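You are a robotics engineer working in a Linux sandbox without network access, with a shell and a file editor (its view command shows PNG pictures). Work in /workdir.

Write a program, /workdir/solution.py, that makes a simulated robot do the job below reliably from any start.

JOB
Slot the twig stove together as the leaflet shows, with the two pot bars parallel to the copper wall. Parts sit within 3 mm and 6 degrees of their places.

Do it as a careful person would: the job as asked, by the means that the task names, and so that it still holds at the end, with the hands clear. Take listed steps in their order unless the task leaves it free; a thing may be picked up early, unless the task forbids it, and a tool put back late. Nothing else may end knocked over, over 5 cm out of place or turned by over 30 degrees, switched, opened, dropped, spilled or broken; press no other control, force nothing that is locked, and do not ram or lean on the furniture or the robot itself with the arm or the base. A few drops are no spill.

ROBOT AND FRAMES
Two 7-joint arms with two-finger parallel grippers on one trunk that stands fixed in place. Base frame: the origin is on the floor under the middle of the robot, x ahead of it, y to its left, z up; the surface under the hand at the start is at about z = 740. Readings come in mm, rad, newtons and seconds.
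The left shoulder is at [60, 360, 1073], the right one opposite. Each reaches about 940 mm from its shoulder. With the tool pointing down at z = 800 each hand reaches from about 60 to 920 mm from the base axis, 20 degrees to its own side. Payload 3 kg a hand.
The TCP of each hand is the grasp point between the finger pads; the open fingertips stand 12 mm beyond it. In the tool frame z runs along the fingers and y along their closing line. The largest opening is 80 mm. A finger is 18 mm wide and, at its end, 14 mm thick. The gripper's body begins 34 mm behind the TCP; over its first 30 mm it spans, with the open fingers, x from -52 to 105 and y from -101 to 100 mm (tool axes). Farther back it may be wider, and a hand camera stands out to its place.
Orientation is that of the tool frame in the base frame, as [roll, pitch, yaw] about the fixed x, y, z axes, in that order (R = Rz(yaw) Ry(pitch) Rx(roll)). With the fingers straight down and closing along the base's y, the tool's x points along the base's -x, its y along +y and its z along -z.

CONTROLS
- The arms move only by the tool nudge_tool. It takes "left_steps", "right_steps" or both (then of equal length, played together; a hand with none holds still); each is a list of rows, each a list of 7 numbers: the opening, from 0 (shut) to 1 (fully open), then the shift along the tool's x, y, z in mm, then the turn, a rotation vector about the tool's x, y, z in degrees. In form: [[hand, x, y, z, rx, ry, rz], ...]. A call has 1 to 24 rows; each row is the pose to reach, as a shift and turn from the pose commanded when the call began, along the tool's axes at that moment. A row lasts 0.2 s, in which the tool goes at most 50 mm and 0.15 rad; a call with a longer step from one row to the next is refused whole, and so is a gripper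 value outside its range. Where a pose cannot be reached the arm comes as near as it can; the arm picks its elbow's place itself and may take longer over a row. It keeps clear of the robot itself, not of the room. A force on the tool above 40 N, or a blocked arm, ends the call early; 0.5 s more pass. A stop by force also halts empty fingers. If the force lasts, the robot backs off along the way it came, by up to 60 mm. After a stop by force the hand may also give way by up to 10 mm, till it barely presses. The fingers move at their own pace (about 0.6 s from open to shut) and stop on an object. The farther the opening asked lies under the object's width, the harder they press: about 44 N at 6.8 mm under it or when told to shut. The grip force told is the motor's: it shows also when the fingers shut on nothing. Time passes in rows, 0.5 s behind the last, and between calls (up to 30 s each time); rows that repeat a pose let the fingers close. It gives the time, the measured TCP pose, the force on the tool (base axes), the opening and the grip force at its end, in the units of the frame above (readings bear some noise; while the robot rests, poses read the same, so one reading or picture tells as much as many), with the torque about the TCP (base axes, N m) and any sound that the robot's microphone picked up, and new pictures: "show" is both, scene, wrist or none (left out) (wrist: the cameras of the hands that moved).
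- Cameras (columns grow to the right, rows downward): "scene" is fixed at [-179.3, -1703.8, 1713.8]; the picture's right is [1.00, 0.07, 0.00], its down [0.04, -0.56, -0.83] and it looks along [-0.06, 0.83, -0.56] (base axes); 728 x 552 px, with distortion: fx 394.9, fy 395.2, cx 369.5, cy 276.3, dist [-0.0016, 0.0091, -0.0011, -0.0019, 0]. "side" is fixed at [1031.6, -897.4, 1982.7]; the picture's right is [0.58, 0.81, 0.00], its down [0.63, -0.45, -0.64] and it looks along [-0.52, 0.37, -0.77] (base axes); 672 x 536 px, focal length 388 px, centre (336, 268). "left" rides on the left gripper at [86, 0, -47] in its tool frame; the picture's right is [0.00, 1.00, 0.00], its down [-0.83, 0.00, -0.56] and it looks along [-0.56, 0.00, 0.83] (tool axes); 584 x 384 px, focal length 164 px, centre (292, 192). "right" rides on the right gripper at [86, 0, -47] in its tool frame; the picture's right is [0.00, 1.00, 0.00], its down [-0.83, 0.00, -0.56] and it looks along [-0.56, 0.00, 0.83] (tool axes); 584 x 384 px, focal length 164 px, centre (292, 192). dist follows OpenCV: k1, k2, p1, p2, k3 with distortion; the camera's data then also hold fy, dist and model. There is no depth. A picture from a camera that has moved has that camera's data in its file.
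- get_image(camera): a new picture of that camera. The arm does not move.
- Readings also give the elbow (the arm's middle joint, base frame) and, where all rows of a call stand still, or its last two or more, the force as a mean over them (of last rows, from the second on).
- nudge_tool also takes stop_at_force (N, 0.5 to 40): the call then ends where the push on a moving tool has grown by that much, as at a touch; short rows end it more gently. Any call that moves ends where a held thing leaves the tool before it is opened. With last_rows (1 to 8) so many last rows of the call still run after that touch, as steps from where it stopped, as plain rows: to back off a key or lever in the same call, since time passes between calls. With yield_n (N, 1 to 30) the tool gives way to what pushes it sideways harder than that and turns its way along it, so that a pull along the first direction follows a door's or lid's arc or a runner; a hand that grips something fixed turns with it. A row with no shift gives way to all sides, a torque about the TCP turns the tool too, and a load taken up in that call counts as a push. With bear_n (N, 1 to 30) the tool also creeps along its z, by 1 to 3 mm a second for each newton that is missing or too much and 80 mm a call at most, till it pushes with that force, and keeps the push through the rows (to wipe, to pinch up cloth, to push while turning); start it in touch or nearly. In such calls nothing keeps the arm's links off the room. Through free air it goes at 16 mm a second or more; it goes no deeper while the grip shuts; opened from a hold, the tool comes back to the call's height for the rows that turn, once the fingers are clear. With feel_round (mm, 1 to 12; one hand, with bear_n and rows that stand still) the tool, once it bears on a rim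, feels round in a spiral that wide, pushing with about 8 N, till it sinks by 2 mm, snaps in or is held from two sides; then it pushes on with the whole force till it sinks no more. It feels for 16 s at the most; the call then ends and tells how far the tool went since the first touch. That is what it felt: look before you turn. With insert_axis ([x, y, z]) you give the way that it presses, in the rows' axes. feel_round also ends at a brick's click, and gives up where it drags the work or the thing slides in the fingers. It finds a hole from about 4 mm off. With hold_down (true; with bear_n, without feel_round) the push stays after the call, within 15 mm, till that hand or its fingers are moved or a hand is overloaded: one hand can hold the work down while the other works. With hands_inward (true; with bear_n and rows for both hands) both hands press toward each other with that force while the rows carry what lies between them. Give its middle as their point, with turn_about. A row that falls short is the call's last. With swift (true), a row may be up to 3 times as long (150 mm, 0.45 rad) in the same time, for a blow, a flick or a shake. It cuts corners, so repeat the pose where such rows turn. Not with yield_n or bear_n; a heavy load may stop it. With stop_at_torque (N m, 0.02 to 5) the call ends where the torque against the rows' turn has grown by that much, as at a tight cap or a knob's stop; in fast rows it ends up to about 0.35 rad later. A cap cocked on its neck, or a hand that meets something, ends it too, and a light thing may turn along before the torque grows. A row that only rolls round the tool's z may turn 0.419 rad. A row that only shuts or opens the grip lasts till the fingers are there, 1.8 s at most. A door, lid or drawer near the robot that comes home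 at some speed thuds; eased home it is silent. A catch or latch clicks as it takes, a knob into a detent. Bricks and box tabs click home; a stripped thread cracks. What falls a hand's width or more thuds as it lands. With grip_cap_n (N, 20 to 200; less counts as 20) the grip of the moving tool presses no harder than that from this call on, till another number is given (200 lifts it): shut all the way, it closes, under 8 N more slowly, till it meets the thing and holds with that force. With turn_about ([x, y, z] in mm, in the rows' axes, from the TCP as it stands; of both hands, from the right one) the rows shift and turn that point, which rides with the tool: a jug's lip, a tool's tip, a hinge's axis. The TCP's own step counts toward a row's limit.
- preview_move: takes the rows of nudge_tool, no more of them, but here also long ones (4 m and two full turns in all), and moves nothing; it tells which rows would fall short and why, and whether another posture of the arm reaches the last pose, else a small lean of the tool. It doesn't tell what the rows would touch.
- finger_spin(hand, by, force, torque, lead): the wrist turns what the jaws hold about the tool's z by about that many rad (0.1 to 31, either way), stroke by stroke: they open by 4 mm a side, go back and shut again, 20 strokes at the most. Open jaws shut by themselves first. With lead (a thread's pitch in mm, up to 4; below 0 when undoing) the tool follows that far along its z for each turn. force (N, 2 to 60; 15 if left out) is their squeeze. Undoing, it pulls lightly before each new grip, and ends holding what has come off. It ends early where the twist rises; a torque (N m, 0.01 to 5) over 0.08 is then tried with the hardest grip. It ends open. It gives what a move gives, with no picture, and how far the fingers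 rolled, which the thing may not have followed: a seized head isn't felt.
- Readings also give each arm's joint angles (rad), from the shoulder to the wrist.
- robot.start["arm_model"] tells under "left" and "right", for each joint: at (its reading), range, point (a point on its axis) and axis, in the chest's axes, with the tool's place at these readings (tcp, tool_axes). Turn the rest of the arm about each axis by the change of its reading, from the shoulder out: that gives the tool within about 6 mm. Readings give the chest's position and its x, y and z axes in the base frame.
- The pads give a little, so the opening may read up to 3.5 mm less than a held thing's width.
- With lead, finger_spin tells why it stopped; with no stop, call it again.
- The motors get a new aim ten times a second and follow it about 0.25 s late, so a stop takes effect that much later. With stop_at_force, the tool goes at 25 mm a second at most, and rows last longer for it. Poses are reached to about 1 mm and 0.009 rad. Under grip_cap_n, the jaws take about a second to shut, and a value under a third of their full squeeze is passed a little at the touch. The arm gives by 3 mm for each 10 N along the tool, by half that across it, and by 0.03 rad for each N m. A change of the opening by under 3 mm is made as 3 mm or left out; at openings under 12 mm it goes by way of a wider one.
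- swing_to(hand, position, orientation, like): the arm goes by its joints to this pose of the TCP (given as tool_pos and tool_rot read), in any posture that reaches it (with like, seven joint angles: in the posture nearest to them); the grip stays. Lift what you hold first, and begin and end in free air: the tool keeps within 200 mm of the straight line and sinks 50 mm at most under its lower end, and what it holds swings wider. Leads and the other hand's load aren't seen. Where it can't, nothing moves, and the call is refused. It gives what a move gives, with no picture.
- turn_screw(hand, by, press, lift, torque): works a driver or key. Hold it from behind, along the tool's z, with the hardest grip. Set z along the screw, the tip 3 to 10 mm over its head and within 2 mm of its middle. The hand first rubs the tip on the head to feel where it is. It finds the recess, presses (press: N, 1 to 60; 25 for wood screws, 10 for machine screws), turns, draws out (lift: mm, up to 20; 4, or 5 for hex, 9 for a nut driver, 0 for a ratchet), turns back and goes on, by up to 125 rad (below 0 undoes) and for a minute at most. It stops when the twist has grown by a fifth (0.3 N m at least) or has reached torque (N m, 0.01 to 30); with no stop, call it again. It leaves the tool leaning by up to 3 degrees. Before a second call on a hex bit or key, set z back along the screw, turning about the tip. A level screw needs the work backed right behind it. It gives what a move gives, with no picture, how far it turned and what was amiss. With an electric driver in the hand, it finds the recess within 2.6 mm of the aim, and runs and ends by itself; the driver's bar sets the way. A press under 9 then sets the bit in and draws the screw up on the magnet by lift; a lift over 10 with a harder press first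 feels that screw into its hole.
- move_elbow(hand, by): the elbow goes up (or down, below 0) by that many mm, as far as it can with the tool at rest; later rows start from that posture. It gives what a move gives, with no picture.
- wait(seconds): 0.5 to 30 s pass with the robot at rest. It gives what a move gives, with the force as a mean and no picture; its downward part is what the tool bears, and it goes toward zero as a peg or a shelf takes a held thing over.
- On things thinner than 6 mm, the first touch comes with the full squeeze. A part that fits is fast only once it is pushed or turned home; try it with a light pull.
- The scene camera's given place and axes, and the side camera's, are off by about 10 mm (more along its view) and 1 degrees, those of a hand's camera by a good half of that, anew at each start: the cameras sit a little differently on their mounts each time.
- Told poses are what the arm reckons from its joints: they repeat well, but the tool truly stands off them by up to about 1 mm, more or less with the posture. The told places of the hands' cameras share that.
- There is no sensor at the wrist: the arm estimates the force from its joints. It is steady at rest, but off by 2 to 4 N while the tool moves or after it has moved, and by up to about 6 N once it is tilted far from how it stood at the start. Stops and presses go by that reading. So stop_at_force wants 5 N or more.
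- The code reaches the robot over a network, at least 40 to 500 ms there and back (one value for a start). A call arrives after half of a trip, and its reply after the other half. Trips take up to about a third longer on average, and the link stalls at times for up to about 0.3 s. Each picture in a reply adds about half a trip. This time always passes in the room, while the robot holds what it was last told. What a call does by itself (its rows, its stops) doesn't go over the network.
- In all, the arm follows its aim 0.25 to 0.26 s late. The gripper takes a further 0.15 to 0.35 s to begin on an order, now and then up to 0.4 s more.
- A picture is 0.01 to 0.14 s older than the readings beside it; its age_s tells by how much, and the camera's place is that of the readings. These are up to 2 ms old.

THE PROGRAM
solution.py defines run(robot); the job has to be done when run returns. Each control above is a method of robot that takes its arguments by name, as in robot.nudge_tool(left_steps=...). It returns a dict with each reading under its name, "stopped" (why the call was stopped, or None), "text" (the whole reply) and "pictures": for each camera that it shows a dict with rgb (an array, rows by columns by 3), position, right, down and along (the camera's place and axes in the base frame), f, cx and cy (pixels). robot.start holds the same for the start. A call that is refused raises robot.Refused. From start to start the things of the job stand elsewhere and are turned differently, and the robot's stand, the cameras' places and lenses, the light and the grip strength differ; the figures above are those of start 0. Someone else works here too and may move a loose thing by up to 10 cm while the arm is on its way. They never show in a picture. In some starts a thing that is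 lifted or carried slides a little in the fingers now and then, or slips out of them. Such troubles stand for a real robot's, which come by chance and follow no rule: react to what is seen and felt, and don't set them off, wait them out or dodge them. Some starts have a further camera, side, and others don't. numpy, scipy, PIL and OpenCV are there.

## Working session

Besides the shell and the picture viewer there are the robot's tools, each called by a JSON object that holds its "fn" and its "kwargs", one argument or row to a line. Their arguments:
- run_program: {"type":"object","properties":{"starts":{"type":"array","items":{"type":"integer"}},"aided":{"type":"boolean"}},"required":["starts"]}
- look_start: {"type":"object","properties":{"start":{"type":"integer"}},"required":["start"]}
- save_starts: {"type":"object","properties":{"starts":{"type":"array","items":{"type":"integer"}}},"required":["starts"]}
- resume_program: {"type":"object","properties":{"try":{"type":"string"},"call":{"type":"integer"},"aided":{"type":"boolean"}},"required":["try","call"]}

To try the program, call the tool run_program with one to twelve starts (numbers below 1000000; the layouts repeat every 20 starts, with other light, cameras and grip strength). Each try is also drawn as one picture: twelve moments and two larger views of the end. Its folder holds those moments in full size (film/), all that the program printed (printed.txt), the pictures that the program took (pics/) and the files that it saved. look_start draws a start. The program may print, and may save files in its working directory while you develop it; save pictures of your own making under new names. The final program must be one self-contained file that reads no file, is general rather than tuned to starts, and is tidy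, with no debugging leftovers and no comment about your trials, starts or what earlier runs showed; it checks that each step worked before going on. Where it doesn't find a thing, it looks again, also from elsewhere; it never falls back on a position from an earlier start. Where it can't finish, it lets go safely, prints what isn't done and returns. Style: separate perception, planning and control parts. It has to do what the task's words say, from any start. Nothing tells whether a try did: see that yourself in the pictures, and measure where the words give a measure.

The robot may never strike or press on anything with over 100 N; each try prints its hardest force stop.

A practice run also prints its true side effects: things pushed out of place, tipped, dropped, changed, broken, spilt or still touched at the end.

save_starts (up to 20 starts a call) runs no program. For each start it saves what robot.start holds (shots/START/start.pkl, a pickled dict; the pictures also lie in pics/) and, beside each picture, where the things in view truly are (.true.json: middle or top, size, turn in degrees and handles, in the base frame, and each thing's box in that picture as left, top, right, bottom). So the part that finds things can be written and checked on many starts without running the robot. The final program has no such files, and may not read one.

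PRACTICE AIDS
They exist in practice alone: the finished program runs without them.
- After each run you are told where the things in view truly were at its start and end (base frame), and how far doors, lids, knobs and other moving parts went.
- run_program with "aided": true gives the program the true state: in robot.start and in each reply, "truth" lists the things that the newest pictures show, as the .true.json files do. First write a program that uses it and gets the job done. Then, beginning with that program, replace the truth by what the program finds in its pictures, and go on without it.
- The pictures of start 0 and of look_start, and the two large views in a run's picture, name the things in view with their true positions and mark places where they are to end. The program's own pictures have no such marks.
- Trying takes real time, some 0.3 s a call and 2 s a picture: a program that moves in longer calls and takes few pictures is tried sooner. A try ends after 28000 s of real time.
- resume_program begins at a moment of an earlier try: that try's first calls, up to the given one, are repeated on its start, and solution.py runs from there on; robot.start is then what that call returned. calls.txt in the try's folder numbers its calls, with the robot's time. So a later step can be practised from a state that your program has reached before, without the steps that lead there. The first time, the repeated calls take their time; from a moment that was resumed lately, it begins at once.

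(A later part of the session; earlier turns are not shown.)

```bash
cd /workdir && cat runs/032_start161/log.txt | head -150
```

```text
   0.0 views 1
   3.3   mv l 7   [716.  271.2 978.6] err [ 0.   0.2 -0.4] 0.3 w 80.0 F [0.6, -1.0, 1.8] j [-0.04  0.3   0.17  2.06  0.29  0.39 -0.65] ey 352
   3.3   mv r 7   [ 715.4 -109.3  979.3] err [-0.6 -0.3  0.3] 0.3 w 80.0 F [-0.9, -0.5, -0.7] j [ 0.19  0.4   0.18  1.92  0.02  0.4  -0.2 ] ey -308
   3.3 views 2
   7.3   mv l 12   [746.2 270.  938.7] err [ 0.2 -1.  -0.3] 0.5 w 80.0 F [-1.1, -1.3, -0.1] j [-0.06  0.59  0.23  1.59 -0.14  0.99 -1.53] ey 356
   7.3   mv r 12   [ 747.  -109.3  938.4] err [ 1.  -0.3 -0.6] 0.3 w 80.0 F [-1.0, -0.3, -1.0] j [ 0.11  0.73  0.32  1.37 -0.24  1.07 -1.27] ey -304
   7.3 views 3
  13.4   mv l 22   [745.9 311.5 939.4] err [-0.1  0.5  0.4] 0.4 w 80.0 F [-0.2, -1.2, -0.1] j [ 0.24  0.56 -0.2   1.62  0.13  0.96  0.78] ey 320
  13.4   mv r 22   [ 746.2 -148.7  940.1] err [0.2 0.3 1.1] 0.4 w 80.0 F [0.5, 0.5, -0.7] j [ 0.39  0.66 -0.11  1.46  0.08  1.03  1.05] ey -271
  13.4 views 4
  18.6   mv l 17   [685.7 260.7 979.3] err [-0.3 -0.3  0.3] 0.3 w 80.0 F [0.9, -0.9, 0.4] j [ 0.15  0.43  0.06  1.7  -0.2   1.17 -0.75] ey 324
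  18.6   mv r 17   [685.9 -99.3 978.6] err [-0.1 -0.3 -0.4] 0.2 w 80.0 F [-0.4, -0.2, -0.4] j [ 0.3   0.6   0.17  1.42 -0.22  1.31 -0.53] ey -274
  18.6 views 5
  18.6     fit board 0.92/1483 [-0.23  1.86  0.07  0.01 -0.01  0.05] tools 0.6/0.11 0.5/0.12 0.4/0.07 0.3/0.11 0.4/0.10 0.9/0.10 0.6/0.04 0.7/0.08 0.2/0.05 0.3/0.07
  18.6     fit ash pan 0.92/571 [ 1.39 -0.12 -1.46  0.7  -0.73  0.11]
  18.6     fit top frame 0.97/682 [-1.3   3.11 -0.68 -0.04  0.24  1.71]
  18.6     fit fire basket 0.96/227 [ 1.17 -2.02 -0.04 -1.49  0.66  0.54]
  18.6     fit board 0.92/1494 [-0.28  1.85  0.02  0.01 -0.02  0.04] | ash pan 0.92/569 [ 0.05 -0.07 -0.12 -0.23 -0.19 -0.03] | top frame 0.97/681 [ 0.08 -0.01 -0.2   0.01 -0.07  0.01] | fire basket 0.97/227 [-0.07 -0.03 -0.04 -0.17 -0.   -0.71] tools 0.7/0.13 0.6/0.13 0.5/0.08 0.3/0.13 0.4/0.11 1.1/0.07 0.9/0.11 0.5/0.10 0.2/0.05 0.2/0.08
  18.6     notch 88
  18.6     redness 0.04
  18.6     redness 0.04
  18.6     redness 0.04
  18.6     redness 0.21
  18.6    slow survey 8.7
  18.6 SURVEY [778.72  79.85 749.02   0.01  -0.02   0.04] [804.21  79.69 749.02   0.     0.     0.07] [-3.84 -2.48 -2.71 -0.04  0.39  0.21] [ 2.27  0.04  1.73 -0.08 -0.22  0.27]
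  18.6 PLAN fire basket ('left', 20, array([ 833.73,  221.86,  749.02,   -1.58,   -1.64, -135.16]), array([-0.,  0.,  0.]))
  33.1   mv l 22   [835.2 222.  817.7] err [ 1.2  -0.56 -0.3 ] 0.3 w 80.0 F [0.5, -0.5, 0.8] j [ 0.13  1.    0.12  1.22 -0.52  0.78 -1.82] ey 310
  36.6   mv r 13   [ 753.4 -119.1  921.1] err [ 0.2  -0.48  0.22] 0.1 w 80.0 F [-0.5, -0.5, -0.1] j [ 0.02  0.69  0.34  1.54  0.01  0.81 -1.06] ey -327
  36.6 views 6
  36.6     fit board 0.91/290  | stove 0.87/99 [-0.04 -0.96  0.13  0.01  0.02 -0.16] tools 0.5/0.14 0.8/0.12
  36.6     fit fire basket 0.80/66 [ 0.14  0.11  0.12  0.42 -0.77 -1.75]
  39.1   mv l 2   [833.6 222.5 813.5] err [-0.69 -0.12  0.07] 0.5 w 80.0 F [1.1, -2.1, 0.3] j [ 0.12  1.    0.13  1.26 -0.55  0.74 -1.87] ey 312
  41.5   mv l 5 9.0  [834.4 223.  773.3] err [ 0.11  0.38 -0.13] 0.3 w 80.0 F [0.9, -1.0, 1.6] j [ 0.13  1.08  0.11  1.22 -0.56  0.69 -1.85] ey 311
  43.8   mv l 3   [834.4 223.1 773.4] err [0.  0.1 0.1] 0.4 w 71.9 F [2.0, -1.1, 0.9] j [ 0.13  1.08  0.11  1.22 -0.56  0.69 -1.84] ey 310
  45.4   mv l 2 20.0  [835.2 223.1 791.1] err [ 0.8  0.  -0.3] 0.0 w 71.9 F [0.3, -1.6, -2.9] j [ 0.12  1.04  0.12  1.23 -0.55  0.71 -1.85] ey 312
  49.7   mv l 18   [803.2  78.5 810.6] err [-0.97 -0.24 -0.42] 0.2 w 71.9 F [1.7, -0.8, -1.5] j [ 0.24  1.02  0.2   1.26 -0.61  0.66 -2.11] ey 270
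  49.7 views 7
  49.7     fit board 0.94/223  | stove 0.90/171 [-0.35  1.1  -0.14 -0.01  0.01  0.15] tools 0.6/0.11 1.1/0.15
  49.7     fit fire basket 0.54/45 [ 0.22 -0.05  0.07 -0.18  0.28  0.  ]
  49.7 INHAND fire basket [-0.67  0.02 -0.34  0.17  0.23  0.06] w 71.9
  51.9   mv l 1 7.0  [805.2  80.6 805.3] err [0.76 0.37 0.97] 0.1 w 71.9 F [0.8, 0.5, -1.3] j [ 0.24  1.03  0.2   1.25 -0.61  0.66 -2.12] ey 270
  51.9 views 8
  51.9     fit board 0.93/211  | stove 0.90/172 [ 0.03 -0.12 -0.15  0.    0.01 -0.01] tools 0.3/0.16 0.9/0.15
  51.9     fit fire basket 0.61/45 [-0.05  0.06  0.05 -0.12  0.18 -0.  ]
  51.9 INHAND fire basket [-0.67  0.13 -0.39  0.28  0.41  0.1 ] w 71.9
  54.0   mv l 1 7.0  [804.3  79.5 800.2] err [-0.41 -0.84 -0.69] 0.3 w 71.9 F [0.3, -1.4, -1.1] j [ 0.24  1.04  0.2   1.25 -0.61  0.65 -2.11] ey 269
  55.0   mv l 1 7.0  [804.5  80.7 792.1] err [-0.21  0.36  0.21] 0.4 w 71.9 F [-0.8, -1.0, -0.5] j [ 0.24  1.06  0.19  1.24 -0.61  0.65 -2.1 ] ey 269
  56.5   mv l 2 7.0 TOUCH [805.   81.  785.6] err [0.29 0.66 4.21] 0.6 w 71.9 F [0.9, -0.8, 2.4] j [ 0.24  1.07  0.2   1.23 -0.6   0.64 -2.11] ey 270
  58.2   mv l 3   [804.9  80.7 785.8] err [-0.1 -0.3  0.2] 0.5 w 80.0 F [1.7, -0.4, 1.9] j [ 0.24  1.07  0.2   1.22 -0.61  0.65 -2.11] ey 269
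  60.0   mv l 5   [804.8  81.  830.5] err [-0.1  0.3 -0.3] 0.0 w 80.0 F [1.2, -0.5, 0.3] j [ 0.23  0.98  0.22  1.27 -0.59  0.69 -2.13] ey 273
  61.4   mv l 3   [804.7  81.2 850.9] err [-0.1  0.2  0.4] 0.0 w 80.0 F [2.0, -1.4, -1.1] j [ 0.22  0.95  0.23  1.28 -0.58  0.72 -2.14] ey 276
  61.4 views 9
  61.4     fit board 0.94/341  | stove 0.90/193 [-0.14  0.32 -0.16 -0.05  0.01  0.01] tools 0.2/0.10 1.0/0.16
  61.4     fit fire basket 0.72/46 [-1.02 -0.07  0.2   2.12 -0.58  3.1 ]
  61.4     fit fire basket 0.85/42 [-0.14 -1.42 -1.83 -2.    1.04 -0.24]
  61.4 SEATED True fire basket [ 1.1   0.04  0.2  -2.2  -0.02  5.08]
  61.4 SHORTFALL [-41.79  -4.16  -0.  ]
  70.1   mv l 24   [773.1 110.8 893.2] err [-0.25 -0.45  0.13] 0.4 w 80.0 F [1.7, -0.8, 0.5] j [ 0.29  0.85  0.06  1.24 -0.05  1.04 -0.48] ey 271
  73.4   mv l 12   [749.7 134.2 822.1] err [0.05 0.23 0.08] 0.2 w 80.0 F [0.2, 0.0, -0.3] j [ 0.37  0.86 -0.07  1.42  0.07  0.87  0.28] ey 259
  73.4 views 10
  73.4     fit board 0.90/267  | stove 0.89/174 [ 0.61  0.08  0.01 -0.1   0.03 -0.07] tools 0.2/0.03 0.7/0.10
  76.1   mv l 2   [750.5 134.2 816.8] err [ 0.09  0.07 -0.4 ] 0.3 w 32.9 F [-0.6, -1.8, -0.7] j [ 0.37  0.87 -0.07  1.42  0.07  0.85  0.28] ey 258
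  78.4   mv l 4 9.0  [750.2 134.2 777.3] err [-0.21  0.07  0.1 ] 0.3 w 32.9 F [-0.3, -1.0, 1.3] j [ 0.37  0.95 -0.07  1.39  0.07  0.81  0.28] ey 256
  80.2   mv l 3   [750.1 134.2 777.1] err [-0.1  0.  -0.2] 0.1 w 22.3 F [-0.6, -1.0, 1.5] j [ 0.37  0.95 -0.07  1.39  0.07  0.81  0.28] ey 256
  83.0   mv l 5 20.0  [710.2 130.6 777.2] err [1.89 0.56 0.1 ] 0.7 w 22.3 F [5.9, -0.4, 0.2] j [ 0.4   0.84 -0.07  1.6   0.08  0.71  0.31] ey 253
  84.3   mv l 3   [710.1 130.7 777.2] err [-0.1  0.1  0. ] 0.1 w 32.5 F [2.3, -2.1, -0.5] j [ 0.4   0.84 -0.07  1.6   0.08  0.71  0.31] ey 253
  86.1   mv l 5   [710.3 130.4 822.5] err [ 0.2 -0.3  0.3] 0.1 w 32.5 F [0.6, -0.4, -1.6] j [ 0.4   0.75 -0.07  1.62  0.07  0.77  0.31] ey 258
  87.9   mv l 3   [710.1 130.6 842.6] err [-0.2  0.2  0.1] 0.1 w 79.7 F [0.7, -0.8, -2.3] j [ 0.4   0.71 -0.07  1.63  0.07  0.81  0.31] ey 260
  87.9 views 11
  87.9     fit board 0.91/310  | stove 0.87/151 [ 0.17  0.06 -0.11 -0.02  0.01  0.16] tools 0.3/0.07 0.6/0.09
  87.9 PLAN corner post ('right', 30, array([ 683.97, -235.23,  748.94,   -0.  ,   -0.02,   90.04]), array([0., 0., 0.]))
  93.3   mv r 16   [ 683.6 -235.4  882.3] err [-0.35 -0.16  0.36] 0.2 w 80.0 F [-1.3, 0.5, -0.7] j [-0.41  0.58  0.55  1.92  0.36  0.71 -1.78] ey -413
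  98.8   mv l 23   [801.7 197.2 924.5] err [ 0.31 -0.62  0.05] 0.4 w 79.7 F [0.3, -2.3, -0.4] j [-0.02  0.8   0.27  1.31  0.07  0.98 -1.34] ey 344
  98.8 views 12
  98.8     fit board 0.92/208  | stove 0.83/106 [-0.75 -0.88 -0.28  0.07  0.02  0.16] tools 0.5/0.06 0.4/0.03
  98.8     fit corner post 0.82/48 [ 0.11  0.2  -0.16 -0.26  0.07 -0.21]
 102.0   mv r 2   [ 684.  -235.1  876. ] err [ 0.08 -0.07 -0.64] 0.4 w 34.4 F [-0.8, 0.4, -0.5] j [-0.4   0.59  0.55  1.93  0.35  0.69 -1.77] ey -412
 104.4   mv r 4 9.0  [ 683.7 -234.8  837.3] err [-0.22  0.23  0.66] 0.3 w 34.4 F [-0.8, 1.3, -0.9] j [-0.38  0.67  0.53  1.91  0.34  0.64 -1.8 ] ey -416
 106.1   mv r 3   [ 683.8 -234.9  837.3] err [ 0.1 -0.1  0. ] 0.0 w 15.8 F [-0.6, 1.5, -0.5] j [-0.39  0.67  0.53  1.91  0.34  0.64 -1.8 ] ey -416
 107.7   mv r 2 20.0  [ 683.7 -234.7  855.1] err [-0.1  0.2 -0.2] 0.1 w 15.8 F [-0.7, 0.7, -3.6] j [-0.39  0.64  0.54  1.92  0.34  0.67 -1.79] ey -415
 113.2   mv r 24   [819.5  22.8 949.3] err [-0.05 -0.52  0.94] 0.3 w 15.8 F [-0.9, -0.2, -3.5] j [ 0.62  0.93 -0.2   1.14 -0.15  0.62  0.62] ey -198
 114.9   mv r 4   [819.2  23.6 890.8] err [-0.35  0.28 -0.22] 0.2 w 15.8 F [-0.2, -0.1, -3.0] j [ 0.62  1.02 -0.21  1.12 -0.15  0.56  0.65] ey -192
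 114.9 views 13
 114.9     fit board 0.90/137  | stove 0.89/114 [ 0.3   0.52  0.    0.04  0.01 -0.23] tools 0.7/0.12 0.2/0.07
 114.9     fit corner post 0.79/99 [-0.03  0.05 -0.37  0.07  0.21 -0.01]
 114.9 INHAND corner post [ 0.39 -0.06  0.97 -0.06  0.37  0.04] w 15.8
 117.0   mv r 1 7.0  [819.4  24.  885.3] err [-0.66  0.34 -0.79] 0.3 w 15.8 F [0.0, -0.8, -2.9] j [ 0.63  1.03 -0.22  1.12 -0.16  0.54  0.66] ey -191
 118.3   mv r 2 7.0  [820.5  23.1 873.9] err [ 0.44 -0.56  0.81] 0.2 w 15.8 F [-0.6, -1.2, -1.6] j [ 0.63  1.06 -0.22  1.11 -0.15  0.53  0.67] ey -190
 120.1   mv r 3 7.0  [820.3  23.4 849.5] err [ 0.24 -0.26  2.91] 0.3 w 15.8 F [0.7, -2.0, 3.2] j [ 0.62  1.1  -0.22  1.09 -0.15  0.5   0.68] ey -188
 121.5   mv r 3   [820.6  23.4 849.4] err [ 0.3  0.  -0.1] 0.5 w 26.0 F [-0.6, -1.2, -0.2] j [ 0.62  1.11 -0.22  1.08 -0.15  0.52  0.67] ey -189
 123.3   mv r 5   [819.9  23.  894.5] err [-0.7 -0.4  0.1] 0.1 w 26.0 F [-0.3, 0.3, -0.8] j [ 0.62  1.02 -0.21  1.12 -0.15  0.56  0.66] ey -192
 124.7   mv r 3   [820.3  23.4 914.4] err [ 0.4  0.4 -0.1] 0.1 w 79.7 F [-1.4, -1.0, -0.7] j [ 0.63  0.99 -0.21  1.13 -0.15  0.58  0.65] ey -194
 124.7 views 14
 124.7     fit board 0.87/146  | stove 0.92/136 [-0.15  0.12 -0.17  0.01  0.05  0.1 ] tools 0.9/0.07 0.1/0.03
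 124.7     fit corner post 0.76/77 [-0.03  0.27 -0.44  0.07  0.19 -0.47]
 124.7     fit corner post 0.54/122 [-3.01  0.77 -2.35 -0.05  3.39  4.62]
 124.7 SEATED True corner post [ 0.03  0.05 -0.44  0.07  0.19 -0.58]
 124.7    slow advance 3.7
 124.7 PLAN corner post ('left', 10, array([683.83, -55.23, 748.97,   0.01,  -0.02,   0.04]), array([-0., -0., -0.]))
 130.4   mv r 18   [ 519.7 -319.8 1019.3] err [-0.3   0.35 -0.7 ] 0.3 w 79.7 F [-1.1, 0.4, -0.5] j [ 0.26 -0.19 -0.17  2.43 -0.04  0.9   0.11] ey -368
 136.0   mv l 23   [683.3 -55.  882.6] err [-0.5   0.24  0.63] 0.3 w 79.7 F [1.3, -1.2, 0.5] j [ 0.68  0.77 -0.1   1.46 -0.04  0.77  0.64] ey 191
 136.0 views 15
 136.0     fit board 0.89/279  | stove 0.84/143 [-0.06  0.01 -0.11  0.07  0.01  0.09] tools 0.6/0.06 0.5/0.03
 136.0     fit corner post 0.91/65 [-0.24  0.29  0.2   0.12 -0.02  0.04]
 139.2   mv l 2   [683.6 -54.9 877.7] err [-0.16 -0.24  0.52] 0.2 w 34.1 F [0.6, -1.0, 0.0] j [ 0.68  0.77 -0.1   1.47 -0.04  0.75  0.65] ey 190
 141.7   mv l 5 9.0  [683.3 -54.7 836.9] err [-0.46 -0.04 -0.28] 0.4 w 34.1 F [-0.3, -1.2, 0.1] j [ 0.68  0.84 -0.09  1.45 -0.04  0.71  0.65] ey 184
 143.4   mv l 3   [683.3 -54.7 837.2] err [0.  0.  0.3] 0.2 w 15.8 F [-0.4, -1.4, 0.4] j [ 0.68  0.84 -0.09  1.46 -0.04  0.71  0.65] ey 184
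 145.0   mv l 2 20.0  [683.1 -54.5 854.6] err [-0.2  0.2 -0.6] 0.1 w 15.8 F [2.7, -0.5, -2.8] j [ 0.68  0.81 -0.09  1.46 -0.04  0.73  0.65] ey 187
 150.2   mv l 22   [818.  131.2 892.5] err [ 0.25 -0.71  1.48] 0.4 w 15.8 F [1.9, -1.1, -2.2] j [ 0.4   0.9  -0.14  1.21  0.06  0.88  0.3 ] ey 255
 150.2 views 16
 150.2     fit board 0.83/230  | stove 0.77/193 [ 0.22  0.12 -0.14 -0.01 -0.02 -0.09] tools 0.4/0.12 1.0/0.05
 150.2     fit corner post 0.73/87 [ 0.27  0.39 -0.08  0.21  0.53 -0.12]
 150.2 INHAND corner post [ 1.42  0.06 17.11 -0.19  0.25  0.16] w 15.8
 152.5   mv l 1 7.0  [816.2 132.6 901.9] err [-0.56  0.46 -0.11] 0.4 w 15.8 F [0.7, -1.7, -1.8] j [ 0.39  0.87 -0.14  1.24  0.07  0.86  0.3 ] ey 257
 153.8   mv l 2 7.0  [817.1 132.  888.8] err [ 0.34 -0.14 -0.21] 0.3 w 15.8 F [1.5, -0.6, -0.7] j [ 0.39  0.9  -0.13  1.22  0.07  0.86  0.29] ey 257
 155.8   mv l 3 7.0  [817.6 132.3 865.9] err [0.84 0.16 3.39] 0.2 w 15.8 F [-1.4, 0.8, 3.6] j [ 0.39  0.93 -0.13  1.23  0.07  0.81  0.29] ey 255
 157.1   mv l 3   [817.7 132.2 865.9] err [ 0.1 -0.1  0. ] 0.0 w 26.0 F [-0.6, 0.3, -0.1] j [ 0.39  0.93 -0.13  1.23  0.07  0.81  0.29] ey 255
 159.0   mv l 5   [817.1 132.2 911.1] err [-0.6  0.   0.2] 0.0 w 26.0 F [1.0, -0.2, 0.0] j [ 0.39  0.86 -0.13  1.23  0.06  0.88  0.29] ey 258
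 160.3   mv l 3   [817.  132.3 931.4] err [-0.1  0.1  0.3] 0.0 w 80.0 F [0.0, -1.8, -0.5] j [ 0.39  0.84 -0.13  1.22  0.06  0.91  0.29] ey 260
 160.3 views 17
 160.3     fit board 0.86/242  | stove 0.78/176 [-0.06  0.17 -0.11  0.01 -0.04 -0.01] tools 0.5/0.06 0.8/0.04
 160.3     fit corner post 0.67/71 [ 0.14 -0.45 -0.12 -0.06  0.02 -0.21]
 160.3     fit corner post 0.75/67 [-0.24 -1.21 -4.65 -0.5   0.76 -0.65]
 160.3 SEATED True corner post [ 0.19 -0.61 -0.12 -0.06  0.02 -0.2 ]
 160.3     fit corner post 0.76/50 [-0.09  0.05  0.01  0.   -0.06 -0.45]
 160.3 PLAN corner post ('right', 0, array([ 683.92, -175.23,  748.95,    0.01,   -0.02,    0.04]), array([0., 0., 0.]))
 164.9   mv r 12   [ 683.8 -175.6  881.9] err [-0.1  -0.36 -0.05] 0.2 w 79.7 F [-1.2, 0.7, -0.4] j [ 0.38  0.54 -0.1   1.82  0.07  0.79  0.24] ey -282
 170.6   mv l 24   [749.2 193.2 925.3] err [0.06 0.03 0.85] 0.4 w 80.0 F [2.4, -2.9, 0.7] j [-0.08  0.68  0.33  1.52  0.06  0.98 -1.64] ey 354
 171.9   mv l 2   [749.3 193.3 923.9] err [ 0.16  0.13 -0.55] 0.2 w 80.0 F [1.1, -1.4, -1.1] j [-0.08  0.68  0.33  1.51  0.06  0.99 -1.64] ey 354
 171.9 views 18
 171.9     fit board 0.83/261  | stove 0.83/278 [ 0.02  0.06 -0.15  0.04  0.03 -0.09] tools 0.4/0.06 0.2/0.05
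 171.9     fit corner post 0.82/52 [-0.31  0.05  0.25  0.07 -0.08 -0.11]
 174.8   mv r 2   [ 683.6 -175.6  877.1] err [0.16 0.01 0.09] 0.3 w 33.8 F [-1.0, 0.7, -1.3] j [ 0.38  0.55 -0.1   1.82  0.07  0.78  0.24] ey -281
 177.2   mv r 5 9.0  [ 683.5 -176.   836.9] err [ 0.06 -0.39 -0.11] 0.3 w 33.8 F [-0.1, 0.3, -0.9] j [ 0.37  0.62 -0.09  1.82  0.08  0.71  0.24] ey -276
 178.9   mv r 3   [ 683.6 -176.   837.1] err [0.1 0.  0.2] 0.4 w 15.8 F [-0.2, 0.3, -0.8] j [ 0.36  0.62 -0.09  1.82  0.09  0.7   0.23] ey -277
 180.5   mv r 2 20.0  [ 683.1 -176.2  854.4] err [-0.5 -0.2 -0.7] 0.1 w 15.8 F [-0.8, -0.7, -3.7] j [ 0.37  0.59 -0.09  1.82  0.08  0.73  0.23] ey -280
 185.7   mv r 22   [712.4  23.1 890.8] err [ 0.79  0.49 -0.22] 0.5 w 15.8 F [0.0, -0.1, -3.5] j [ 0.55  0.86 -0.02  1.23  0.02  1.04  0.52] ey -209
 185.7 views 19
 185.7     fit board 0.93/273  | stove 0.86/269 [-0.18 -0.24 -0.3   0.07  0.06 -0.12] tools 0.9/0.06 0.2/0.05
 185.7     fit corner post 0.74/103 [ 0.04  0.15 -0.22  0.13  0.08 -0.08]
 185.7 INHAND corner post [-0.   -0.04  0.31 -0.13  0.02  0.08] w 15.8
 187.9   mv r 1 7.0  [711.5  21.8 884.9] err [ 0.14 -0.36  0.41] 0.4 w 15.8 F [-0.9, -0.1, -2.9] j [ 0.55  0.86 -0.02  1.24  0.01  1.04  0.51] ey -209
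 189.2   mv r 2 7.0  [711.7  22.8 871.6] err [0.34 0.64 0.11] 0.4 w 15.8 F [-1.0, -0.4, -1.9] j [ 0.55  0.89 -0.02  1.23  0.02  1.03  0.51] ey -207
 191.0   mv r 3 7.0  [711.1  21.8 848.9] err [-0.26 -0.36  3.91] 0.3 w 15.8 F [0.6, 0.3, 4.1] j [ 0.54  0.92 -0.02  1.24  0.02  0.98  0.51] ey -206
 192.4   mv r 3   [709.9  21.6 848.7] err [-1.2 -0.2 -0.2] 0.0 w 26.0 F [0.1, 0.5, -0.6] j [ 0.55  0.91 -0.02  1.25  0.02  0.98  0.52] ey -206
 194.2   mv r 5   [710.3  21.4 893.9] err [ 0.4 -0.2  0.2] 0.0 w 26.0 F [0.5, 1.2, -0.5] j [ 0.54  0.85 -0.02  1.25  0.02  1.04  0.52] ey -211
 195.6   mv r 3   [710.5  21.4 914. ] err [0.2 0.  0.1] 0.1 w 79.7 F [0.5, 0.0, -0.4] j [ 0.54  0.82 -0.02  1.24  0.02  1.08  0.52] ey -213
 195.6 views 20
 195.6     fit board 0.90/286  | stove 0.86/304 [ 0.04  0.06 -0.22  0.07  0.02  0.08] tools 0.7/0.11 0.2/0.06
 195.6     fit corner post 0.79/34 [-0.06  0.06  0.73 -0.02  0.15 -0.06]
```

```bash
cd /workdir && awk '$1>=335 && $1<=445' runs/032_start161/log.txt | grep -v "fit board" | cut -c1-200
```

```text
 335.4   mv l 2 7.0  [764.1 131.  938.8] err [ 0.31 -0.51  0.26] 0.3 w 1.9 F [1.5, -0.6, -0.2] j [ 0.19  0.75  0.18  1.32 -0.14  1.09  0.4 ] ey 295
 340.1   mv l 9 7.0 TOUCH [764.  131.  853.8] err [ 0.21 -0.51  3.76] 0.3 w 1.9 F [0.6, -0.1, 1.8] j [ 0.17  0.86  0.2   1.34 -0.19  0.95  0.42] ey 294
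 341.7   mv l 3   [764.  131.  853.8] err [0. 0. 0.] 0.0 w 13.0 F [0.4, -0.3, 2.2] j [ 0.17  0.86  0.2   1.34 -0.19  0.95  0.42] ey 294
 343.4   mv l 5   [763.3 131.  898.5] err [-0.7  0.  -0.3] 0.0 w 13.0 F [-0.2, -0.8, -1.4] j [ 0.17  0.79  0.2   1.34 -0.17  1.02  0.41] ey 296
 345.3   mv l 3   [763.  131.2 918.4] err [-0.3  0.2 -0.1] 0.5 w 80.0 F [0.9, 0.3, -0.3] j [ 0.16  0.77  0.21  1.34 -0.16  1.04  0.41] ey 298
 345.3 views 32
 345.3     fit vented wall 0.87/48 [-0.19  0.51 -0.2   0.45  0.54 -0.25]
 345.3     fit vented wall 0.87/48 [ 0.88  0.52 -0.21  0.47  0.67 -0.27]
 345.3 SEATED True vented wall [-0.16  0.48 -0.2   0.45  0.54 -0.22]
 345.3     fit vented wall 0.89/62 [ 0.05  0.33 -0.26 -0.06 -0.23  0.5 ]
 345.3     fit vented wall 0.68/56 [-0.11 -0.49  0.04 -1.    0.83  0.2 ]
 345.3 PLAN copper wall ('left', 0, array([883.5 , 359.93, 749.09,   0.02,  -0.  , -89.96]), array([ 0., -5., -0.]))
 352.5   mv l 24   [852.2 359.9 886.6] err [-0.1   0.01  0.44] 0.3 w 80.0 F [0.9, -1.1, 0.4] j [-0.22  1.    0.38  1.06 -0.37  1.05 -1.42] ey 398
 353.6   mv l 2   [852.5 360.1 863.8] err [0.2  0.21 0.17] 0.5 w 80.0 F [-0.2, 0.0, 0.9] j [-0.22  1.04  0.37  1.06 -0.37  1.01 -1.41] ey 399
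 357.2   mv r 13   [615.2 -32.7 992.8] err [-0.29 -0.09  0.42] 0.2 w 80.0 F [0.9, 0.3, -0.4] j [ 0.29  0.27  0.24  2.01  0.04  0.62 -0.37] ey -295
 357.2 views 33
 357.2     fit copper wall 0.81/53 [ 0.45  0.06 -0.28 -0.22 -0.16 -0.14]
 359.7   mv l 3   [877.6 359.6 859.8] err [-0.12 -0.65 -0.72] 0.4 w 30.1 F [0.4, -0.5, 0.1] j [-0.14  1.23  0.35  0.7  -0.36  1.18 -1.47] ey 377
 362.0   mv l 4 9.0  [878.1 360.3 822. ] err [0.38 0.05 1.48] 0.3 w 30.1 F [-0.3, -1.1, -0.3] j [-0.14  1.29  0.34  0.69 -0.36  1.11 -1.47] ey 377
 363.8   mv l 3   [878.5 360.7 821.5] err [ 0.4  0.4 -0.5] 0.2 w 1.9 F [7.5, -1.9, 0.8] j [-0.13  1.3   0.34  0.67 -0.36  1.13 -1.48] ey 376
 365.6   mv l 2 20.0 TOUCH [877.1 361.3 832.3] err [-1.4  0.6 -7.2] 0.4 w 1.9 F [-0.2, -2.7, 12.0] j [-0.13  1.28  0.34  0.68 -0.36  1.14 -1.47] ey 376
 367.8   mv l 3   [877.1 361.5 832.4] err [0.  0.2 0.1] 0.0 w 12.7 F [1.2, -1.3, 0.5] j [-0.13  1.27  0.34  0.69 -0.36  1.14 -1.47] ey 377
 369.7   mv l 5   [875.2 361.3 867.3] err [ -1.9  -0.2 -10.1] 0.5 w 12.7 F [0.3, -0.8, 1.5] j [-0.14  1.2   0.34  0.72 -0.35  1.19 -1.47] ey 378
 369.7 SETBACK in follow the left arm fell short of its aim
 371.4   mv l 5   [875.  361.8 912.7] err [-0.2  0.5  0.4] 0.0 w 12.7 F [0.7, 0.1, -0.5] j [-0.14  1.15  0.35  0.7  -0.34  1.26 -1.48] ey 377
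 373.3   mv l 3   [874.2 361.6 932. ] err [-0.42 -0.2  -0.7 ] 0.0 w 80.0 F [0.0, -1.3, -0.2] j [-0.14  1.13  0.35  0.69 -0.33  1.29 -1.48] ey 376
 376.7   mv r 13   [ 519.8 -320.9 1020.1] err [-0.2  -0.75  0.1 ] 0.1 w 80.0 F [-0.6, 0.7, -0.6] j [ 0.05 -0.19  0.04  2.43  0.01  0.91  0.08] ey -356
 381.2   mv l 16   [844.7 398.9 921. ] err [ 0.65 -0.81  0.12] 0.3 w 80.0 F [0.4, -0.4, -0.8] j [-0.34  0.86  0.37  1.26 -0.1   0.88 -0.85] ey 428
 381.2 views 34
 386.1   mv l 18   [858.4 362.  920.5] err [ 0.34  1.   -0.38] 0.4 w 80.0 F [1.4, 0.7, 1.1] j [-0.13  0.84  0.18  1.28 -0.17  0.78  0.08] ey 383
 386.1 views 35
 390.9   mv l 18   [844.  321.8 920.8] err [-0.15 -0.46 -0.08] 0.2 w 80.0 F [0.4, -0.3, -0.2] j [ 0.12  0.83 -0.06  1.26 -0.2   0.9   0.99] ey 330
 390.9 views 36
 390.9     fit copper wall 0.10/77 [-0.09 -0.4   0.25  0.56 -0.07  0.1 ]
 390.9     fit copper wall 0.23/78 [ 0.27  1.96 -1.65  1.34  0.5   0.3 ]
 390.9     fit copper wall 0.18/96 [ 0.18  0.3   0.05 -0.84  0.4   0.4 ]
 390.9     fit copper wall 0.12/106 [ 2.42 -2.62 -1.65 -2.19 -3.85  0.08]
 390.9     fit copper wall 0.07/161 [-0.4  -2.12 -0.19 -2.03 -0.04 -0.57]
 390.9     fit copper wall 0.14/233 [ 5.15  3.56 -1.98  2.46 -4.84 -0.61]
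 390.9     fit copper wall 0.07/177 [ 0.06  0.25  0.42 -2.12  0.42  0.08]
 390.9     fit copper wall 0.12/208 [ 0.28 -2.57  0.46  0.47  3.01  5.67]
 390.9     fit copper wall 0.12/5 [ 0.    0.24 -0.31 -1.19  0.37  0.2 ]
 390.9     fit copper wall 0.00/10 [-0.17  0.37 -1.53 -1.57  1.7   2.79]
 390.9     fit copper wall 0.43/84 [-0.7  -0.11 -1.07  2.93 -0.26  0.67]
 390.9     fit copper wall 0.21/42 [-2.41 -1.79 -1.2  -0.72  0.75 -0.72]
 390.9     fit copper wall 0.00/84 [-0.05 -0.44 -0.47 -0.48 -0.82  0.34]
 390.9     fit copper wall 0.08/203 [  5.42   1.34   2.87   0.38 -11.47   1.68]
 390.9     fit copper wall 0.29/170 [-0.61 -4.2  -0.67  0.67  0.08 -6.18]
 390.9     fit copper wall 0.24/165 [ 1.72 -0.25 -3.44  4.86  1.09 -5.79]
 390.9     fit copper wall 0.61/329 [-1.86  0.3   1.02 -0.49  1.02  0.77]
 390.9     fit copper wall 0.41/223 [ 2.52 -1.29  2.65 -0.95  0.32  0.49]
 390.9     fit copper wall 0.10/200 [ 1.52  5.35  0.64 18.05 -0.96 -3.18]
 390.9     fit copper wall 0.85/108 [-0.12  0.51 -3.4   0.3  -0.12  0.51]
 390.9    slow find 3.2
 390.9 FIND copper wall True [880.38 360.05 756.44  11.88 -12.14 -88.89]
 390.9    slow seek 4.1
 390.9 SEATED False copper wall [-281.08  178.85  -24.58   15.31   -0.36   -0.94]
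 390.9 PLAN copper wall ('left', 0, array([880.38, 360.05, 756.44,  11.88, -12.14, -88.89]), array([ 0., -0.,  0.]))
 400.4   mv l 24   [839.1 345.7 919. ] err [-0.62 -0.25  0.02] 0.5 w 80.0 F [1.7, -1.3, 0.0] j [-0.17  0.97  0.34  1.   -0.31  1.21 -1.19] ey 385
 403.0   mv l 9   [837.6 360.  864.3] err [0.35 0.07 0.02] 0.3 w 80.0 F [-1.8, -0.9, 1.0] j [-0.29  0.89  0.38  1.41 -0.45  0.66 -1.33] ey 416
 406.5   mv r 13   [613.6 -34.4 992.7] err [0.11 0.09 0.32] 0.2 w 80.0 F [-0.1, 0.0, -0.5] j [ 0.29  0.27  0.24  2.02  0.04  0.62 -0.37] ey -296
 406.5 views 37
 406.5     fit copper wall 0.54/69 [ 0.19 -0.15  1.86  0.   -1.89  0.36]
 409.1   mv l 3   [860.6 363.6 866.8] err [ 0.06  0.28 -0.27] 0.4 w 19.8 F [-0.7, -0.5, 0.7] j [-0.29  0.97  0.41  1.26 -0.41  0.73 -1.38] ey 417
 411.5   mv l 4 9.0  [860.3 362.8 827.4] err [-0.24 -0.52  0.33] 0.4 w 19.8 F [-0.5, -0.3, 2.3] j [-0.27  1.03  0.38  1.25 -0.43  0.66 -1.37] ey 415
 413.1   mv l 3   [860.2 363.  827.4] err [-0.1  0.2  0. ] 0.2 w 1.9 F [0.5, -1.8, 1.0] j [-0.27  1.03  0.37  1.25 -0.43  0.66 -1.37] ey 415
 414.6   mv l 2 20.0  [860.7 363.5 845.2] err [ 0.5  0.5 -0.2] 0.4 w 1.9 F [-0.4, -0.9, -2.5] j [-0.28  1.    0.38  1.26 -0.42  0.69 -1.37] ey 415
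 420.0   mv l 23   [707.8  76.3 957.2] err [-0.77  0.77  0.18] 0.4 w 1.9 F [0.2, -1.0, -1.7] j [ 0.01  0.67  0.52  1.49 -0.35  1.08 -0.95] ey 317
 420.0 views 38
 420.0     fit copper wall 0.83/144 [ 1.1   0.18  1.15  0.1   1.4  -0.04]
 420.0 INHAND copper wall [-2.52  0.06 -0.75 -0.1   1.14  0.04] w 1.9
 422.3   mv l 1 7.0  [708.1  79.4 950.5] err [ 0.36 -0.26 -0.14] 0.5 w 1.9 F [0.3, -1.0, -0.3] j [ 0.    0.67  0.52  1.51 -0.35  1.06 -0.95] ey 319
 422.3 views 39
 422.3     fit copper wall 0.80/141 [ 0.45 -0.03  0.11  0.01 -0.06 -0.06]
 422.3 INHAND copper wall [-2.89  0.01 -0.85 -0.11  1.08  0.1 ] w 1.9
 424.6   mv l 1 7.0  [708.1  79.6 946.1] err [ 0.26 -0.41 -0.24] 0.4 w 1.9 F [1.0, -0.5, -1.3] j [-0.01  0.68  0.52  1.51 -0.34  1.05 -0.96] ey 320
 425.7   mv l 1 7.0  [706.9  80.3 937.4] err [-0.94  0.29  0.06] 0.3 w 1.9 F [0.5, -0.5, 1.0] j [-0.01  0.68  0.52  1.53 -0.35  1.02 -0.95] ey 320
 430.4   mv l 9 7.0 TOUCH [709.   80.  852.6] err [ 1.16 -0.01  3.76] 0.2 w 1.9 F [-0.4, -1.6, 1.5] j [ 0.03  0.81  0.46  1.53 -0.4   0.89 -0.93] ey 315
 432.0   mv l 3   [708.9  80.9 852.6] err [-0.1  0.9  0. ] 0.5 w 12.7 F [0.1, -2.5, 2.2] j [ 0.03  0.81  0.46  1.53 -0.41  0.9  -0.92] ey 314
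 433.7   mv l 5   [708.6  81.  897.7] err [-0.3  0.1  0.1] 0.0 w 12.7 F [1.6, -1.5, -1.3] j [ 0.02  0.74  0.48  1.53 -0.38  0.97 -0.94] ey 317
 435.2   mv l 3   [708.3  80.8 917.1] err [-0.3 -0.2 -0.6] 0.0 w 80.0 F [-0.2, -1.2, -0.7] j [ 0.01  0.71  0.49  1.53 -0.36  1.   -0.95] ey 317
 435.2 views 40
 435.2     fit copper wall 0.75/32 [-0.45  0.02  0.58 -0.52 -1.   -0.24]
 435.2     fit copper wall 0.79/36 [ 0.19 -0.49 -2.69 -0.85 -0.1   0.02]
 435.2 SEATED True copper wall [-0.39 -0.21  0.58 -0.52 -0.99 -0.28]
 435.2    slow advance 6.1
 435.2 PLAN top frame ('right', 30, array([ 849.42, -103.11,  748.18,   -0.26,   -0.06, -172.47]), array([ 0.,  0., -0.]))
 437.9   elbow left 0.494 0.337
 443.6   mv l 24   [ 518.7  479.5 1020.2] err [-1.3  -0.35  0.2 ] 0.1 w 80.0 F [1.1, -2.7, -0.7] j [-0.25 -0.15 -0.    2.39 -0.    0.91 -0.26] ey 368
 445.0   mv l 3   [ 520.4  479.6 1020.2] err [ 0.4  -0.25  0.2 ] 0.2 w 80.0 F [0.8, -1.2, -0.7] j [-0.25 -0.15 -0.    2.38 -0.    0.91 -0.25] ey 369
```

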